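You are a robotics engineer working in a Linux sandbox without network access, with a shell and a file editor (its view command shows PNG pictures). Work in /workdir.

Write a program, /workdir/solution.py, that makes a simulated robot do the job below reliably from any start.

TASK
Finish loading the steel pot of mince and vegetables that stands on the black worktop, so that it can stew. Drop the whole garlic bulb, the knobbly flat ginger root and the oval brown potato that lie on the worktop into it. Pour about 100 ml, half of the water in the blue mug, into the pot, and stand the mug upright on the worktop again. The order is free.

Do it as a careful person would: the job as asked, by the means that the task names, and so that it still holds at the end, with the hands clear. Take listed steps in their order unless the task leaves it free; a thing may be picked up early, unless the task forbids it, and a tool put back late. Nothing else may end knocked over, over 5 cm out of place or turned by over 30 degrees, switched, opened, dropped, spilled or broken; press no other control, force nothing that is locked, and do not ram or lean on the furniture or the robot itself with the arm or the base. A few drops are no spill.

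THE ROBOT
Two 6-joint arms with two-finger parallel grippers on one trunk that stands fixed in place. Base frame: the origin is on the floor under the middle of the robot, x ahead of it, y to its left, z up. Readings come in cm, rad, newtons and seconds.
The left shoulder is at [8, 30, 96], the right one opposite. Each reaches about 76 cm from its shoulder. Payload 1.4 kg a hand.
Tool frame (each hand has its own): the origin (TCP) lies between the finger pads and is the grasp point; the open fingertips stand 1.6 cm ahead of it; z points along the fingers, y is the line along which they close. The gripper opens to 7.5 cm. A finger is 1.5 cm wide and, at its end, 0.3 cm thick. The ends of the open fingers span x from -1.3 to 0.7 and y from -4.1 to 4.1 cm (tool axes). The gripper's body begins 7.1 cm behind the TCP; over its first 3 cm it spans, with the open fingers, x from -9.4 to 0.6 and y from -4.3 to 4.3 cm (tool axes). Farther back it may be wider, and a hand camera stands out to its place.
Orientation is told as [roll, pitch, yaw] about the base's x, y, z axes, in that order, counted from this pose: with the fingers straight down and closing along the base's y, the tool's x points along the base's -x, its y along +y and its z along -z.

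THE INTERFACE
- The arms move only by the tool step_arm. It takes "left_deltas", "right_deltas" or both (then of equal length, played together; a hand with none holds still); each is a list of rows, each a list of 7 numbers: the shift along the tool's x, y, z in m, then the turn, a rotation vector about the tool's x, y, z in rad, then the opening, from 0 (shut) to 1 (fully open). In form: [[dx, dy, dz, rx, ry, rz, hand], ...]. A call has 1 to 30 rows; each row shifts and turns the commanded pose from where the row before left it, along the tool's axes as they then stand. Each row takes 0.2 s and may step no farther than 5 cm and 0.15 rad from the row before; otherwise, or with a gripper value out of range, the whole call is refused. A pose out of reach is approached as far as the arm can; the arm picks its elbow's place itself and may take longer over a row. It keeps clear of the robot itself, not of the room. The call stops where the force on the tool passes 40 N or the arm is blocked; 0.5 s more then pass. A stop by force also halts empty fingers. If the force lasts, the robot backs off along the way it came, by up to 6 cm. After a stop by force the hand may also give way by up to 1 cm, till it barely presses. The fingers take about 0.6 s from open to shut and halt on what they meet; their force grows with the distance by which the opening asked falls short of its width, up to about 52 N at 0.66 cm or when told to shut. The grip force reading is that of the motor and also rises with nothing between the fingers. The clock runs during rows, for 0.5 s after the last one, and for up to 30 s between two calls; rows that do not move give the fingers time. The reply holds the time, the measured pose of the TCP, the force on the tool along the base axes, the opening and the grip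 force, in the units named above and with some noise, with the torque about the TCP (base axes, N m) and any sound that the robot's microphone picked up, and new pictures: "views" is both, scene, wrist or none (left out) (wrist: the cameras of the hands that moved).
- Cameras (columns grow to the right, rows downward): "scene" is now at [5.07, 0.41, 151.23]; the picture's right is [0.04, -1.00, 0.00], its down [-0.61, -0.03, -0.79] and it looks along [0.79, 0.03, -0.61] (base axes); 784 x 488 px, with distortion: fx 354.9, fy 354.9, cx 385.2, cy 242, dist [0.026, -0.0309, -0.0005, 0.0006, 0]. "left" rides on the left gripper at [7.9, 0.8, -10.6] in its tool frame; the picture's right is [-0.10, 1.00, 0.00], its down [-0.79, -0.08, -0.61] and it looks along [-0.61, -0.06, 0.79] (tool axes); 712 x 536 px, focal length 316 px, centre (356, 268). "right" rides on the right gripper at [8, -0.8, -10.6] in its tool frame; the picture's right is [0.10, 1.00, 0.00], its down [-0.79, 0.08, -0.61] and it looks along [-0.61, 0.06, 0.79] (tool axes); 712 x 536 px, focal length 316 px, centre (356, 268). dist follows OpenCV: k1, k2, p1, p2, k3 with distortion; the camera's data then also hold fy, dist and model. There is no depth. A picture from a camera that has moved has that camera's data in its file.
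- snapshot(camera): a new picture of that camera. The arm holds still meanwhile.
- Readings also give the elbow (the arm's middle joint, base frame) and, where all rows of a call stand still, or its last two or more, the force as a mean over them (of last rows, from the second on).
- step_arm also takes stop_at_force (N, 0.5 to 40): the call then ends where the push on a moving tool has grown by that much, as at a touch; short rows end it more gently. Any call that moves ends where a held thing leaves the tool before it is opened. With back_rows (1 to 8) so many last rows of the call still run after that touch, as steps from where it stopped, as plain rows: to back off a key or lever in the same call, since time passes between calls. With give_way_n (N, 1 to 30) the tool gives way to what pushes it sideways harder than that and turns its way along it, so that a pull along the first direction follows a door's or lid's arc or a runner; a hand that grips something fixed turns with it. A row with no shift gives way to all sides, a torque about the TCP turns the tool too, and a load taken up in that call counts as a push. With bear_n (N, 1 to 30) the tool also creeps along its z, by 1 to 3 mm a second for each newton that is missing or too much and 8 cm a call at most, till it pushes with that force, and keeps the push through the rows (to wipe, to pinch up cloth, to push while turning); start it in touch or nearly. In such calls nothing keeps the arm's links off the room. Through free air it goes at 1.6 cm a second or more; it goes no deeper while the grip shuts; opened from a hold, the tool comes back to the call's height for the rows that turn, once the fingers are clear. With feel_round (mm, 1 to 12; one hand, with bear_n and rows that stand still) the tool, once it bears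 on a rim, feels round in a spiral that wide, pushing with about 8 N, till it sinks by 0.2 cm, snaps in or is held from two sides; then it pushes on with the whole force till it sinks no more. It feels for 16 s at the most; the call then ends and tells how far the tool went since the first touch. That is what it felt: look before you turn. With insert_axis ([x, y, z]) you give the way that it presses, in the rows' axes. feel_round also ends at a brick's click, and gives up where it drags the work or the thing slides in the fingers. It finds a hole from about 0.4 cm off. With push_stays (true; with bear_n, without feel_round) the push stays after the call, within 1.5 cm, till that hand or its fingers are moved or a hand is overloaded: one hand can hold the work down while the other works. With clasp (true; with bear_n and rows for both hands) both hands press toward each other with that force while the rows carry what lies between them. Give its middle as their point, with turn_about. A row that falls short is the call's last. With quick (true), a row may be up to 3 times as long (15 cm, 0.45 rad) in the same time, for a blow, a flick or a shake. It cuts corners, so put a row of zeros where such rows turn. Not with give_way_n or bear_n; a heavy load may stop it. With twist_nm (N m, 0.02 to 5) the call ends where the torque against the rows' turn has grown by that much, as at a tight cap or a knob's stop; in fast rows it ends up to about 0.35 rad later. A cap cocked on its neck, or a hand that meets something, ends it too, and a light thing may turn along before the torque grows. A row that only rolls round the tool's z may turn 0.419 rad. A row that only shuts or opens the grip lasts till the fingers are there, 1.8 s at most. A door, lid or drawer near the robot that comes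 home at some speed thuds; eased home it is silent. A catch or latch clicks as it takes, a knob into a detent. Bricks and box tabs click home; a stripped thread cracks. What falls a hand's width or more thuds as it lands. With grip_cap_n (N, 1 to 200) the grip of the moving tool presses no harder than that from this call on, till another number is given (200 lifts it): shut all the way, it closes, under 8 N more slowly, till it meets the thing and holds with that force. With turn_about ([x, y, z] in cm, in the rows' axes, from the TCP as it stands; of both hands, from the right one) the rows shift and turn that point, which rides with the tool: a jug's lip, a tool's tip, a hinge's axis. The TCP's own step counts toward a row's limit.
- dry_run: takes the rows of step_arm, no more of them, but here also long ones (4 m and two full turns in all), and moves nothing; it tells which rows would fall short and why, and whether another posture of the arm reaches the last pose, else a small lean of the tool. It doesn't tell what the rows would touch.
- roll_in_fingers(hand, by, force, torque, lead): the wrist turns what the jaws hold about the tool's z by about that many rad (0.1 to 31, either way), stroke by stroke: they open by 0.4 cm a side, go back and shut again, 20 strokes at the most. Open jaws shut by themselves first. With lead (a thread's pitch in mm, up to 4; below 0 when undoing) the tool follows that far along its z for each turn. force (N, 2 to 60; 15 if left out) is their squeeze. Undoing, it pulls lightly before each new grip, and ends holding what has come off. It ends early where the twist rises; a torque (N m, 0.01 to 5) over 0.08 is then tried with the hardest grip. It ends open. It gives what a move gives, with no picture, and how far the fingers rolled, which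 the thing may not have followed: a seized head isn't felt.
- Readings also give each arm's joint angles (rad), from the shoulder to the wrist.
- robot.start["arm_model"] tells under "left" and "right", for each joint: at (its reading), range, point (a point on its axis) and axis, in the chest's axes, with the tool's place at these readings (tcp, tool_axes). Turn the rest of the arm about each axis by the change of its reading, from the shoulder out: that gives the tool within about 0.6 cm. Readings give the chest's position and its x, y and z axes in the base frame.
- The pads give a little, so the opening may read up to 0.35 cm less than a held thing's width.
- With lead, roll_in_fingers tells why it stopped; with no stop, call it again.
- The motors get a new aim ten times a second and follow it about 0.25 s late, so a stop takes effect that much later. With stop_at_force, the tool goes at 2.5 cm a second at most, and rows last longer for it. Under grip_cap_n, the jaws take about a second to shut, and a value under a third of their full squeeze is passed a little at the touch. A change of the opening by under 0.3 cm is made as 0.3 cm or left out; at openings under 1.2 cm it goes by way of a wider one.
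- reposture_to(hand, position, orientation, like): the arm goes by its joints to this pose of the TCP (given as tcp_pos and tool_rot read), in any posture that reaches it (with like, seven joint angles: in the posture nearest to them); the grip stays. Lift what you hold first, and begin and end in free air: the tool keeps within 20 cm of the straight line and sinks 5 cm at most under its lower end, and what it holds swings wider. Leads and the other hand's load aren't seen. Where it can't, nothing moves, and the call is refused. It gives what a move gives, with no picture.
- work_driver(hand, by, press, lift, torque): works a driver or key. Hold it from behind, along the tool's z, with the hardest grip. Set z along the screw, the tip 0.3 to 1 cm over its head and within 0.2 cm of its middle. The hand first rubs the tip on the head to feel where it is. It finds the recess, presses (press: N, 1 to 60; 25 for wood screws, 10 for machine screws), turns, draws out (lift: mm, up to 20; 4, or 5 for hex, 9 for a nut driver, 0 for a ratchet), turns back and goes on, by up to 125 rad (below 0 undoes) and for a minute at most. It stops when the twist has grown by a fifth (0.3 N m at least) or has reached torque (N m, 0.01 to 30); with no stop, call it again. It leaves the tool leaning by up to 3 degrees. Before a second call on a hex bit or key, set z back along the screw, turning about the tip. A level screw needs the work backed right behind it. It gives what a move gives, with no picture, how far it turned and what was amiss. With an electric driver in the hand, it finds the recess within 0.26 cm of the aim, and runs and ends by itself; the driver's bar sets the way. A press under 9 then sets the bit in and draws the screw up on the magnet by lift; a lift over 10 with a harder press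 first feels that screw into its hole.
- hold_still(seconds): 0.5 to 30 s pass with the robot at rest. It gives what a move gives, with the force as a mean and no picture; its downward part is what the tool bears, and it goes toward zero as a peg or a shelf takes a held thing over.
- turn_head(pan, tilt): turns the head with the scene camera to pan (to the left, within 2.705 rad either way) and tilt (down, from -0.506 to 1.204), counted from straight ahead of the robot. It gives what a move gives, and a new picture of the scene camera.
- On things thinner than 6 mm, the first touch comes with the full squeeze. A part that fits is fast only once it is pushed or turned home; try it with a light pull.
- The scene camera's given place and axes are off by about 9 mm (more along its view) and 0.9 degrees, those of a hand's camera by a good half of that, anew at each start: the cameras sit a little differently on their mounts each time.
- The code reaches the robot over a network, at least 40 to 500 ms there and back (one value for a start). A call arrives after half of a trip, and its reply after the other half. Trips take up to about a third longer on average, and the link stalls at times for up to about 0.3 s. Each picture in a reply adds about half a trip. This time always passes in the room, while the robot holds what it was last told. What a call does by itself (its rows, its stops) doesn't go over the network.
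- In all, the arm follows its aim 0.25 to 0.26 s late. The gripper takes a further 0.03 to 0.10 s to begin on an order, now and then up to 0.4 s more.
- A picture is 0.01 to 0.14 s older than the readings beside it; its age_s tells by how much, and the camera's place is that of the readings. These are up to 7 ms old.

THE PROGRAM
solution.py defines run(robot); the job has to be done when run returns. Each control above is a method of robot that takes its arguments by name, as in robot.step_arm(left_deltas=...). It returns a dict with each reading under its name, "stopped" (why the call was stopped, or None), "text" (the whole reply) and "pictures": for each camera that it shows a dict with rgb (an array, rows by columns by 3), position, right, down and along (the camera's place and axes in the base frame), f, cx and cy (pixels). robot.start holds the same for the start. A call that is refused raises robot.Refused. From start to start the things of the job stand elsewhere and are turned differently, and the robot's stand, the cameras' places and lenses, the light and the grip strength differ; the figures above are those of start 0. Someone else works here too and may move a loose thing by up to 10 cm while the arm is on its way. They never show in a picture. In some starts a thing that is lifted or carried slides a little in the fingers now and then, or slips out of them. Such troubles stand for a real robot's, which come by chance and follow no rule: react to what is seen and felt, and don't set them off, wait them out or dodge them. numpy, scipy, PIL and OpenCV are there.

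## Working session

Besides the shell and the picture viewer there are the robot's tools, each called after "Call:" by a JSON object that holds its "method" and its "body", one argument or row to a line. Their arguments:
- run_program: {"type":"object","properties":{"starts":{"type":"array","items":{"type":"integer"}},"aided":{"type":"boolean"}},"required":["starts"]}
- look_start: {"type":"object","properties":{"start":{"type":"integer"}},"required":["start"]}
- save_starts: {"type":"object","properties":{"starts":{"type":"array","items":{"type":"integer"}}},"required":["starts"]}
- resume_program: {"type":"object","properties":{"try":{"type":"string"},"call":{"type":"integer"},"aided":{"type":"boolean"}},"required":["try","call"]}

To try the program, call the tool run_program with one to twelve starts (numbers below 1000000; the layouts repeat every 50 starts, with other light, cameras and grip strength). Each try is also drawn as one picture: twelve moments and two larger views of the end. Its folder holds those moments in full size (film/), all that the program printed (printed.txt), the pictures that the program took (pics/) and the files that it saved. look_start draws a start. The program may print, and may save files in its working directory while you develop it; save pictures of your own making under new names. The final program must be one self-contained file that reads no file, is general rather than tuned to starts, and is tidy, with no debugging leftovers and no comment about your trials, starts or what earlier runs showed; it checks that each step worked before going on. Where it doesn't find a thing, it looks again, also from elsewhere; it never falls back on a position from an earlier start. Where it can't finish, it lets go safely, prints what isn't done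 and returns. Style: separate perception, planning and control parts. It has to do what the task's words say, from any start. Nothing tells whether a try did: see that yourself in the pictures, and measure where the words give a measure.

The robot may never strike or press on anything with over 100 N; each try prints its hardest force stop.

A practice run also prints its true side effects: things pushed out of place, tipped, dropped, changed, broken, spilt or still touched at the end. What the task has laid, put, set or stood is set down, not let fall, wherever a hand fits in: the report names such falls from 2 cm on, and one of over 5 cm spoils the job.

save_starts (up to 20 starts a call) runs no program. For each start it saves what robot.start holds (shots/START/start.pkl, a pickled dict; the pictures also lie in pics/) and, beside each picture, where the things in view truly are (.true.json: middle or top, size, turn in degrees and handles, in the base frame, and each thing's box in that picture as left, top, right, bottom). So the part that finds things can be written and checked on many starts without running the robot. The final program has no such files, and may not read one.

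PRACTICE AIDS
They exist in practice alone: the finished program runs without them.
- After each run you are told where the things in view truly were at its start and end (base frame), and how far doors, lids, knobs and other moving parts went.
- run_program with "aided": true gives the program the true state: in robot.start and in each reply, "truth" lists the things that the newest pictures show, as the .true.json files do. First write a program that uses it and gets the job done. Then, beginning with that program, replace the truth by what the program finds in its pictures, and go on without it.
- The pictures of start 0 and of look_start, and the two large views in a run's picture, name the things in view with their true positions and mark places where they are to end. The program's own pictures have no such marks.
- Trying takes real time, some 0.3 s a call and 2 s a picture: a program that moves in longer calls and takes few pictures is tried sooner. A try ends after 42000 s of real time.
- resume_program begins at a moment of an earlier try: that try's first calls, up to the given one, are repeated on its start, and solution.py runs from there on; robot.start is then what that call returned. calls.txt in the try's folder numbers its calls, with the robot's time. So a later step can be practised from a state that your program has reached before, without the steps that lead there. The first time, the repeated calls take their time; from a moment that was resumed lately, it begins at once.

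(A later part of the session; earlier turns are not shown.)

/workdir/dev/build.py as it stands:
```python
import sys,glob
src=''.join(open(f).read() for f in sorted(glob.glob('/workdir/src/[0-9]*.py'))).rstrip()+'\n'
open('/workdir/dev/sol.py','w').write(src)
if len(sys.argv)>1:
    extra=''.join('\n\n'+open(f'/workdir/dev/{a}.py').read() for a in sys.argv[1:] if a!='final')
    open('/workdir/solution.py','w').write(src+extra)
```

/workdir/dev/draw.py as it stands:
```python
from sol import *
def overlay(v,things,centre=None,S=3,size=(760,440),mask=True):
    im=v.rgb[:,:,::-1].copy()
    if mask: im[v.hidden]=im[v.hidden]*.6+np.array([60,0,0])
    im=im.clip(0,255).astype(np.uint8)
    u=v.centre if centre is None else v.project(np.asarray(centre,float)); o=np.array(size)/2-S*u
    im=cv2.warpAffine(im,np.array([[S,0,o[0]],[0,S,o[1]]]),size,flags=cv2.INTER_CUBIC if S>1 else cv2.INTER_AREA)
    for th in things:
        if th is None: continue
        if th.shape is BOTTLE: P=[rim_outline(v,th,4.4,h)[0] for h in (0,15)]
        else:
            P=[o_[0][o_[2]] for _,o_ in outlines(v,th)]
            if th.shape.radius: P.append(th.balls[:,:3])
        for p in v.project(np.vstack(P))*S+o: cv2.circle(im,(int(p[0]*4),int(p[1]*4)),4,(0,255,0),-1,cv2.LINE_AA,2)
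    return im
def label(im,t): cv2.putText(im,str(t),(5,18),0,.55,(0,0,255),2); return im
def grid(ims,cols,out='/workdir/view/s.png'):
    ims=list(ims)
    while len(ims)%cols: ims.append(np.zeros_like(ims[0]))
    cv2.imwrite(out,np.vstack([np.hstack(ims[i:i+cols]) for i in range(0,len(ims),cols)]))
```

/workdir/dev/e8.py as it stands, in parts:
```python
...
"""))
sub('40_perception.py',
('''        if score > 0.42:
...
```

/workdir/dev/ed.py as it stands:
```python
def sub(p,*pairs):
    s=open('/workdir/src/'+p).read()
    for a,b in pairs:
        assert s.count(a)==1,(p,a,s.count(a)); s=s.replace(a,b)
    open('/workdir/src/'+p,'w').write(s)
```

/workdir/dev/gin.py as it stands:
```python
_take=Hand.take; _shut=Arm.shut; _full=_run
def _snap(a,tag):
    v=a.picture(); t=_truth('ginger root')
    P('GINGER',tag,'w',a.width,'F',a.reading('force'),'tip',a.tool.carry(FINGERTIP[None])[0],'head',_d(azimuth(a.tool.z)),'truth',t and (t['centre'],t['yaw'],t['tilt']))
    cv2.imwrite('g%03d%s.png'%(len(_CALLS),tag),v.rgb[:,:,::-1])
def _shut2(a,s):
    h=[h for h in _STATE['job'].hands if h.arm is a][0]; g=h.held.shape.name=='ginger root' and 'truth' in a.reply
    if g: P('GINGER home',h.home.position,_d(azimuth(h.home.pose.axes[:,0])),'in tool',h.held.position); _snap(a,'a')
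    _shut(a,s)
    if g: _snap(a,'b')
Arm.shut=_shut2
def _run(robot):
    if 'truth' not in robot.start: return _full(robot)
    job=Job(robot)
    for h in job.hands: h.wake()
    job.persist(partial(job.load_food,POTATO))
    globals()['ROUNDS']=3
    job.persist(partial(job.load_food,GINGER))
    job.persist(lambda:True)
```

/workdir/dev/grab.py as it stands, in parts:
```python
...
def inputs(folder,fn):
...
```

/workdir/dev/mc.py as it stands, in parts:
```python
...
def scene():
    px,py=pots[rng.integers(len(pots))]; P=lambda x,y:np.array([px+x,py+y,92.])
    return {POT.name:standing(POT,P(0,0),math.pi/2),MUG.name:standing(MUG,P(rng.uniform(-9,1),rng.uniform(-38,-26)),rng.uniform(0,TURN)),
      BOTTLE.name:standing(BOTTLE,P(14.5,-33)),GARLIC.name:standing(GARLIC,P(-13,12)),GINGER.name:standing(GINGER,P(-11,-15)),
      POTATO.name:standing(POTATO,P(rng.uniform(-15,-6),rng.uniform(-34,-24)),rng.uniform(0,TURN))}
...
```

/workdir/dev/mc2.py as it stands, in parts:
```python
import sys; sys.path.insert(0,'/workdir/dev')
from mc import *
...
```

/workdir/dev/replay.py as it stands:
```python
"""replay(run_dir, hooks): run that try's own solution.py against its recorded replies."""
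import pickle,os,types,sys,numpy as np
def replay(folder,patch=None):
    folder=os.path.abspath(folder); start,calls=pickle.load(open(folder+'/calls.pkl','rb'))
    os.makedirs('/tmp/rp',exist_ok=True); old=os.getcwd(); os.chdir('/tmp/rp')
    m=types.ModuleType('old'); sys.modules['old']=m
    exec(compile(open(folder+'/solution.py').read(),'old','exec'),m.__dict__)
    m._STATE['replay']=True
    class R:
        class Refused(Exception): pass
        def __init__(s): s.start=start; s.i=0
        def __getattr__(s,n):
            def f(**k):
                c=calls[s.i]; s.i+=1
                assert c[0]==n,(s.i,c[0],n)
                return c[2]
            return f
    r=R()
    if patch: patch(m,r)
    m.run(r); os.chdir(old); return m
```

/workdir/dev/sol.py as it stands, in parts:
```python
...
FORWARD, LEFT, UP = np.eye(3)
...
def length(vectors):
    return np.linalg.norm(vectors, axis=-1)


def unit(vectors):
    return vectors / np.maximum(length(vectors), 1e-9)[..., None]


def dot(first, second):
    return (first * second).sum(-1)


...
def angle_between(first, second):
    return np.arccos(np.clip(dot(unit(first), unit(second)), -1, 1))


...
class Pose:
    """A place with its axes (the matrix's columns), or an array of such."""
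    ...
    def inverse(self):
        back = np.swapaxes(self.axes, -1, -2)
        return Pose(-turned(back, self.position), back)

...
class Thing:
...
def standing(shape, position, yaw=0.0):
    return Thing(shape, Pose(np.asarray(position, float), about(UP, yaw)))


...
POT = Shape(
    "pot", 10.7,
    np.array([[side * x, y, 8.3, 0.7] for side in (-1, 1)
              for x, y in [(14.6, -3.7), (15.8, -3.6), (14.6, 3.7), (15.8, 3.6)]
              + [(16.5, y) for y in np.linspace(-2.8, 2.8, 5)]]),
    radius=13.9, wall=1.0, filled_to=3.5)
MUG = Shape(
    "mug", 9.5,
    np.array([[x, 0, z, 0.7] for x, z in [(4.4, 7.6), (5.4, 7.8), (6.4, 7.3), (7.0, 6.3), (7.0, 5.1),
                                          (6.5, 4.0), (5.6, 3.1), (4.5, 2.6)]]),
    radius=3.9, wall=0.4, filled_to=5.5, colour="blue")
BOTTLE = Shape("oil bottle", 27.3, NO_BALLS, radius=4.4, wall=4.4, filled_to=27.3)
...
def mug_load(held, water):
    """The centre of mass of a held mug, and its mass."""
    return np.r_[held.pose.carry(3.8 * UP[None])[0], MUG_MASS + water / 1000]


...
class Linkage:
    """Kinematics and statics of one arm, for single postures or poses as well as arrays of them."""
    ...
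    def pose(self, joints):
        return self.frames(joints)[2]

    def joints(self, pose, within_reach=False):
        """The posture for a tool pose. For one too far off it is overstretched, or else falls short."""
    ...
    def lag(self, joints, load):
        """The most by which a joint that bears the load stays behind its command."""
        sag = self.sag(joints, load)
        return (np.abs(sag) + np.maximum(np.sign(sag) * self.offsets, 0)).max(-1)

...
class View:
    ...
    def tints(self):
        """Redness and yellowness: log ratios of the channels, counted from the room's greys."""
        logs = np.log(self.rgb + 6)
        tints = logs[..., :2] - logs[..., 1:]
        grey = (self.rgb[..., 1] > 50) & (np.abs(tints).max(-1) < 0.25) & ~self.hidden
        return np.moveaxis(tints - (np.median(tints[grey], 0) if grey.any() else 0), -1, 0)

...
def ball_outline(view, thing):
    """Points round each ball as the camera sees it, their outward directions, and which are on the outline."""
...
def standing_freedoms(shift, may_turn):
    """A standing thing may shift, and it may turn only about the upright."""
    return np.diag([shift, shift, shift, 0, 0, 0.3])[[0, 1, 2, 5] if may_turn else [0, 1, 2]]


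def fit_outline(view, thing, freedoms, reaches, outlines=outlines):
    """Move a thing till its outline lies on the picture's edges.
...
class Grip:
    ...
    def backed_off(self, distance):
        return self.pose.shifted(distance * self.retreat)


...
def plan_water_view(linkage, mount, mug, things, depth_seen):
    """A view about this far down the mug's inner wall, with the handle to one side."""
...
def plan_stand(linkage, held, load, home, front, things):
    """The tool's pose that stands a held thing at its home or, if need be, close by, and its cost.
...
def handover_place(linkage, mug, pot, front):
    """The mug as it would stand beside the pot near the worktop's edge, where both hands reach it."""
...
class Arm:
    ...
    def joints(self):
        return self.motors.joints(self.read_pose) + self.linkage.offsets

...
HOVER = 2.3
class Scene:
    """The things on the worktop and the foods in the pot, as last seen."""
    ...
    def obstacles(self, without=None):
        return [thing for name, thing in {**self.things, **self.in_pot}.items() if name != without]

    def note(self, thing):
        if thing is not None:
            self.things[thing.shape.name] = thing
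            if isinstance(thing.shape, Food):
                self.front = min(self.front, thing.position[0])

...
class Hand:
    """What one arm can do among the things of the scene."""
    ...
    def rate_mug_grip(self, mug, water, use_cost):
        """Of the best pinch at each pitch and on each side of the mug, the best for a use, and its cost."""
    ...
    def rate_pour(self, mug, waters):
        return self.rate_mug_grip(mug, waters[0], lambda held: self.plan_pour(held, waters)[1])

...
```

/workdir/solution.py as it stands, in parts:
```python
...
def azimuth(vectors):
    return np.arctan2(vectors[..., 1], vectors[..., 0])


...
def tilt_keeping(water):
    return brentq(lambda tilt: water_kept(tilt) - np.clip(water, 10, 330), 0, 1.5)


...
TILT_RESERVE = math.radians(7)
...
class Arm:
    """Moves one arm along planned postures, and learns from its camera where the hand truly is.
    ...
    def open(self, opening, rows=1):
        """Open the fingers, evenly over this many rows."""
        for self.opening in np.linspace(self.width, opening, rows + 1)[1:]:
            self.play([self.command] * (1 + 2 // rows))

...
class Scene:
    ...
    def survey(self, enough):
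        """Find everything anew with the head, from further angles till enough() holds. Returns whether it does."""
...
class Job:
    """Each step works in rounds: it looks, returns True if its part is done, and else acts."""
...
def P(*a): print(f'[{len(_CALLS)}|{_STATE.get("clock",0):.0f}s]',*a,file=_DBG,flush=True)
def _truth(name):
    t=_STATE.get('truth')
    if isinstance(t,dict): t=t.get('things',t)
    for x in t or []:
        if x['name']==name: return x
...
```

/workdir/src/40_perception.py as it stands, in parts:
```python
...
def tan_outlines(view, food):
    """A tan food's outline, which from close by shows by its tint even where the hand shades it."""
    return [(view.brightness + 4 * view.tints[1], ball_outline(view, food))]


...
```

```bash
cd /workdir; cat > dev/fd.py <<'E'
from grab import inputs
from draw import *
import sol,sys,glob,pickle
np.set_printoptions(suppress=True,precision=2,linewidth=200,floatmode='fixed',sign=' ')
R={}
for f in sorted(glob.glob('/workdir/runs/023_start*/inputs.pkl')):
    for c in inputs(f[:-11],'find_again'):
        v,t,span=c['args']; s=f.split('/')[-2][9:]; o=c['res']
        if t.shape.colour!='tan' or o is None or (s,c['i']) in [('73',33),('38',33),('38',39),('38',45)]: continue
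        row=[]
        for g in (0,0.03,0.06):
            def out(v,t):
                p,w,sh=ball_outline(v,t); return [(v.brightness+4*v.tints[1],(p+g*w,w,sh))]
            r,sh=fit_outline(v,o,standing_freedoms(1.0,False),(0.35,.2,.15),out)
            row+=[dot(r.position-o.position,unit(o.position-v.eye)),sh]
        R.setdefault((t.shape.name,unit(v.eye-o.position)[2]>.5),[]).append(row+[length(v.eye-o.position)])
for k,x in R.items(): print(k,len(x),np.mean(x,0),np.std(x,0))
E
python3 dev/fd.py
```

```text
('potato', np.True_) 27 [-0.19  0.91 -0.05  0.91  0.10  0.91 19.49] [ 0.05  0.04  0.04  0.04  0.04  0.04  1.60]
('ginger root', np.False_) 26 [-0.51  0.75 -0.31  0.75 -0.07  0.75 18.06] [ 0.27  0.04  0.27  0.05  0.26  0.05  2.05]
('ginger root', np.True_) 2 [-0.27  0.85 -0.09  0.87  0.10  0.88 18.25] [ 0.06  0.04  0.04  0.03  0.02  0.03  1.38]
('potato', np.False_) 1 [-0.07  0.81  0.16  0.80  0.19  0.81 21.91] [ 0.00  0.00  0.00  0.00  0.00  0.00  0.00]
```

```bash
cd /workdir; cat > /tmp/e.py <<'E'
import sys; sys.path.insert(0,'/workdir/dev')
from ed import sub
sub('40_perception.py',
('''    """A tan food's outline, which from close by shows by its tint even where the hand shades it."""
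    return [(view.brightness + 4 * view.tints[1], ball_outline(view, food))]''',
'''    """A tan food's outline by its tint, which shows even in the hand's shade and bleeds a little outward."""
    points, outward, shown = ball_outline(view, food)
    return [(view.brightness + 4 * view.tints[1], (points + 0.05 * outward, outward, shown))]'''))
E
python3 /tmp/e.py; python3 dev/build.py rec gin; cat dev/mc2.py; ls shots | tr '\n' ' '; grep -v '  go\|learn' runs/021_start21/dbg.txt | tail -30 | cut -c1-200
```

```text
import sys; sys.path.insert(0,'/workdir/dev')
from mc import *
np.set_printoptions(suppress=True,precision=1,linewidth=200)
N=int(sys.argv[1])
for food in FOODS:
    res=[]; t0=time.time()
    for k in range(N):
        s=scene(); th=s.pop(food.name); pot=s[POT.name]
        for f in FOODS[:FOODS.index(food)]: s.pop(f.name)
        if min((distance_to(o,th.balls[:,:3])-th.balls[:,3]).min() for o in s.values())<0.3: continue
        if k%2:
            t2=standing(food,th.position+rng.uniform(2,10)*bearing(rng.uniform(0,TURN)),azimuth(th.pose.axes[:,0]))
            if t2.position[0]>pot.position[0]-15 and min((distance_to(o,t2.balls[:,:3])-t2.balls[:,3]).min() for o in s.values())>1: th=t2
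        O=list(s.values()); ch=[]
        for l in L:
            for g in plan_grips(l,th,O)[:1]:
                held=Thing(food,g.pose.inverse()@th.pose); rel,c=plan_release(l,held,g.opening,pot,O); ch.append((g.cost+.3*c,l,g,held,rel))
        if not ch: res.append([1,0,0,0,0,0,0]); continue
        c,l,g,held,rel=min(ch,key=lambda c:c[0])
        if rel is None: res.append([0,1,0,0,0,0,0]); continue
        q=l.joints(g.pose.shifted(1.4*UP+.9*g.retreat)); riders=riders_with(g.width,held); t1=time.time()
        r=plan_carry(l,q,rel,riders,held,O,swing_penalty(held,pot))
        if r is None: res.append([0,0,1,0,0,0,0]); print('no route',food.name,pot.position,th.position,l.sign,np.degrees(q),np.degrees(rel)); continue
        P=l.pose(r); off=P.position-pot.top; i=np.argmin(np.abs(length(level_part(off))-POT.radius))
        res.append([0,0,0,off[i,2],clearance(l,r[8:-8],riders,O).min(),(P@held.pose).position[:,0].min()-th.position[0],time.time()-t1])
    r=np.array(res); ok=r[:,:3].sum(1)==0
    print(food.name,'fail',r[:,:3].sum(0),'over rim',np.percentile(r[ok,3],[0,50,100]),'gap',np.percentile(r[ok,4],[0,10,50]),'forward',np.percentile(r[ok,5],[0,10,50]),'t',np.percentile(r[ok,6],[50,100]),flush=True)
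0 1 10 11 12 13 14 15 16 17 18 19 2 3 4 5 6 7 8 9 grep: runs/021_start21/dbg.txt: No such file or directory
```

```bash
cd /workdir; cat > dev/far.py <<'E'
from sol import *
import sol,sys
np.set_printoptions(suppress=True,precision=1,linewidth=200)
class A: pass
def mk(side,scene,off=0):
    a=A(); a.linkage=Linkage(side); a.side=side; a.linkage.offsets[3]=off; return Hand(a,scene)
def layout(px,py,mx,my,yaw):
    s=Scene(None); s.note(standing(POT,[px,py,92],math.pi/2)); s.note(standing(MUG,[mx,my,92],math.radians(yaw))); s.note(standing(BOTTLE,[px+14.5,py-33,92])); s.front=px-14.6; s.edge=px-21; return s
d=np.degrees
def show(h,mug,g,c,w):
    if g is None: print('  ',h.arm.side,'no grip'); return
    held=Thing(MUG,g.pose.inverse()@mug.pose); q=h.linkage.joints(g.backed_off(HOVER))
    print('  ',h.arm.side,'cost %.1f'%c,'grip %.1f'%g.cost,'pitch',d(angle_between(g.pose.z,-UP)).round(),'q',d(q),'lag',h.linkage.lag(q,mug_load(held,w)).round(3))
if __name__=='__main__':
  for lay in [(76,8.1,74.1,-25.9,-152),(76,8,77,-18,-10),(76,8,68,-29,-120),(76,16,77,-18,-90),(71,8,72,-26,-152)]:
    s=layout(*lay); mug=s.things['mug']; print(lay)
    H=[mk(x,s,0.02) for x in('right','left')]; W=(205,99)
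    for h in H: show(h,mug,*h.rate_pour(mug,W),205)
    h=H[0]; print('  view',plan_water_view(h.linkage,Pose(np.array([8,-.8,-10.6]),np.array([[0.10, 1.00, 0.00],[-0.79, 0.08, -0.61],[-0.61, 0.06, 0.79]]).T),mug,s.obstacles(),9.5))
    place=handover_place(h.linkage,mug,s.pot,s.front)
    st=lambda held:plan_stand(h.linkage,held,mug_load(held,205),place,s.front,s.obstacles('mug'))
    print('  handover',place.position); show(h,mug,*h.rate_mug_grip(mug,205,lambda held:st(held)[1]),205)
    s.note(place)
    for h in H: show(h,place,*h.rate_pour(place,W),205)
E
time python3 dev/far.py
```

```text
(76, 8.1, 74.1, -25.9, -152)
   right no grip
   left no grip
  view [ 0.   0.7  0.8  0.6 -0.2 -1.6]
  handover [65.3 -9.7 92. ]
   right no grip
   right cost 263.8 grip 4.1 pitch 55.0 q [21.8 39.5 57.2 28.4  0.6  0.4] lag 0.099
   left no grip
(76, 8, 77, -18, -10)
   right no grip
   left no grip
  view [0.2 0.8 0.7 0.5 0.3 1.7]
  handover [65.3 -9.8 92. ]
   right no grip
   right cost 260.5 grip 4.1 pitch 55.0 q [15.9 39.4 57.4 28.3 -0.7 -0.5] lag 0.099
   left no grip
(76, 8, 68, -29, -120)
   right cost 261.8 grip 4.1 pitch 55.0 q [-2.7 38.  59.6 27.4  2.2  1.6] lag 0.098
   left no grip
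  view [-0.1  0.6  0.9  0.6 -0.  -1.3]
  handover [65.3 -9.8 92. ]
   right cost 4.6 grip 4.1 pitch 55.0 q [-2.7 38.  59.6 27.4  2.2  1.6] lag 0.098
   right cost 263.8 grip 4.1 pitch 55.0 q [21.7 39.4 57.4 28.3  0.7  0.5] lag 0.099
   left no grip
(76, 16, 77, -18, -90)
   right no grip
   left no grip
  view [ 0.3  0.8  0.7  0.4 -0.1  1.6]
  handover [65.3 -1.8 92. ]
   right no grip
   right cost 1992.7 grip 6.2 pitch 60.0 q [25.8 43.  54.9 22.6 10.1  5.9] lag 0.106
   left no grip
(71, 8, 72, -26, -152)
   right cost 15.6 grip 6.7 pitch 60.0 q [ 2.7 44.6 52.1 23.6 -8.8 -5.2] lag 0.106
   left no grip
  view [-0.   0.8  0.8  0.5  0.  -1.5]
  handover [60.3 -9.8 92. ]
   right cost 7.3 grip 6.7 pitch 60.0 q [ 2.7 44.6 52.1 23.6 -8.8 -5.2] lag 0.106
   right cost 16.6 grip 4.1 pitch 55.0 q [17.6 26.5 77.6 21.  -2.2 -1.5] lag 0.099
   left no grip
real	0m14.808s
user	0m12.351s
sys	0m2.283s
```

```bash
cd /workdir; ls -t dev | head -40 | tr '\n' ' '; for f in $(grep -l "_full\|_run" dev/*.py | grep -v 'rec.py\|gin.py\|sol.py'); do echo "## $f"; cat $f; done | head -120
```

```text
far.py sol.py fd.py fc.py fb2.py fb.py fa.py q5.py g1.py e8.py q4.py e7.py pv.py q3.py gin.py q2.py e6.py e5.py q1.py g2.py potlook.py ed.py t3.py t5.py mc2.py holds.py slip.py mkslip.py rec.py mc.py tw2.py tw.py t4.py ta.py grab.py tq.py fitsag.py blk.py press.py grab_track.py ## dev/e1.py

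def run(robot):
    import os
    print(os.getcwd(), os.listdir('.'), os.path.exists('/workdir/dev'))
    print([k for k in robot.start], dir(robot))
    print(robot.start['truth'])
    log=[]
    try:
        R=Arm(robot,'right',log); L=Arm(robot,'left',log)
        for a,s in ((R,-1),(L,1)):
            a.go([28,a.cp[1],a.cp[2]],tag='back')
            a.go([28,a.cp[1],112],tag='up')
            r=a.go([25,s*42,115],toolR(s*0.5,0.2),tag='park',views='both')
        print(r['text'])
        mug=np.array(T(robot.start,'mug')['centre']); pot=np.array(T(robot.start,'steel pot')['centre'])
        r=robot.turn_head(pan=0,tilt=0.85); log.append(('head',None,None,None,r)); print(r['text'])
        hd=math.atan2(mug[1]+30,mug[0]-6); u=np.array([math.cos(hd),math.sin(hd),0])
        for k,(back,z,pt) in enumerate([(18,112,0.0),(10,112,0.35),(5,110,0.6),(0,108,0.7),(-2,106,0.8)]):
            p=mug-u*back; p[2]=z
            print('ik',R.kin.ik(p,toolR(hd,pt)))
            r=R.go(p,toolR(hd,pt),tag='mug%d'%k,views='both',still=2)
            print(T(r,'mug'))
        print(robot.dry_run(right_deltas=[[0,0,0.1,0,0,0,1]])['text'])
    finally:
        pickle.dump(log,open('log.pkl','wb'))
## dev/holds.py

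def _run(robot):
    job=Job(robot)
    for h in job.hands: h.wake()
    sc=job.scene
    H=[Hold((0.47,-0.02,1.38),0.14,6.6),Hold((3.34, 0.18, 1.38), -0.21, 4.8),Hold((1.8, 1.8, 1.38), 1.4, 5.7),Hold((-3.4, -0.62, 1.38), 0.0, 2.7),Hold((-2.8, -0.66, 1.38), 0.0, 2.7),Hold((0.47,-0.02,1.38),0.14,6.6)]
    for i,hold in enumerate(H):
      for attempt in range(2):
        try:
            sc.survey(lambda: GINGER.name in sc.things)
            g=sc.things[GINGER.name]; g=Thing(replace(g.shape,holds=(hold,)),g.pose); sc.note(g)
            hand,grip=min(((h,gs[0]) for h in job.hands for gs in [h.grips(g)] if gs),key=lambda c:c[1].cost,default=(None,None))
            if grip is None: P('no grip',i); break
            hand.take(g,grip,(7.0,3.5),FOOD_SQUEEZE)
            hand.lift(6.0); v=hand.arm.picture()
            cv2.imwrite(f'h{i}.png',v.rgb[110:380,190:520,::-1]); P('HOLD',i,hand.arm.width,_truth('ginger root'))
            hand.clear(); break
        except Mishap:
            for h in job.hands: h.clear()
```

```bash
cd /workdir; cat > dev/dry.py <<'E'
_full=_run
def _run(robot):
    if 'truth' not in robot.start: return _full(robot)
    _tip=Hand.tip; _pw=Job.pour_water; _shut=Arm.shut
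    Hand.tip=lambda h,p,t,s:_tip(h,p,min(t,tilt_keeping(h.water)-TILT_RESERVE),s)
    def pw(j):
        if j.has_tipped:
            j.scene.survey(lambda: MUG.name in j.scene.things); return True
        return _pw(j)
    Job.pour_water=pw
    def shut(a,s):
        h=[h for h in _STATE['job'].hands if h.arm is a][0]; _shut(a,s)
        t=_truth(h.held.shape.name)
        P('TAKEN',h.held.shape.name,a.side,'w',a.width,'home',h.home.position,_d(azimuth(h.home.pose.axes[:,0])),'truth',t and (t['centre'],t['yaw'],t['tilt']))
    Arm.shut=shut
    _full(robot)
E
python3 dev/build.py rec dry; python3 -c "import ast;ast.parse(open('solution.py').read())"
```

```text
(no output)
```

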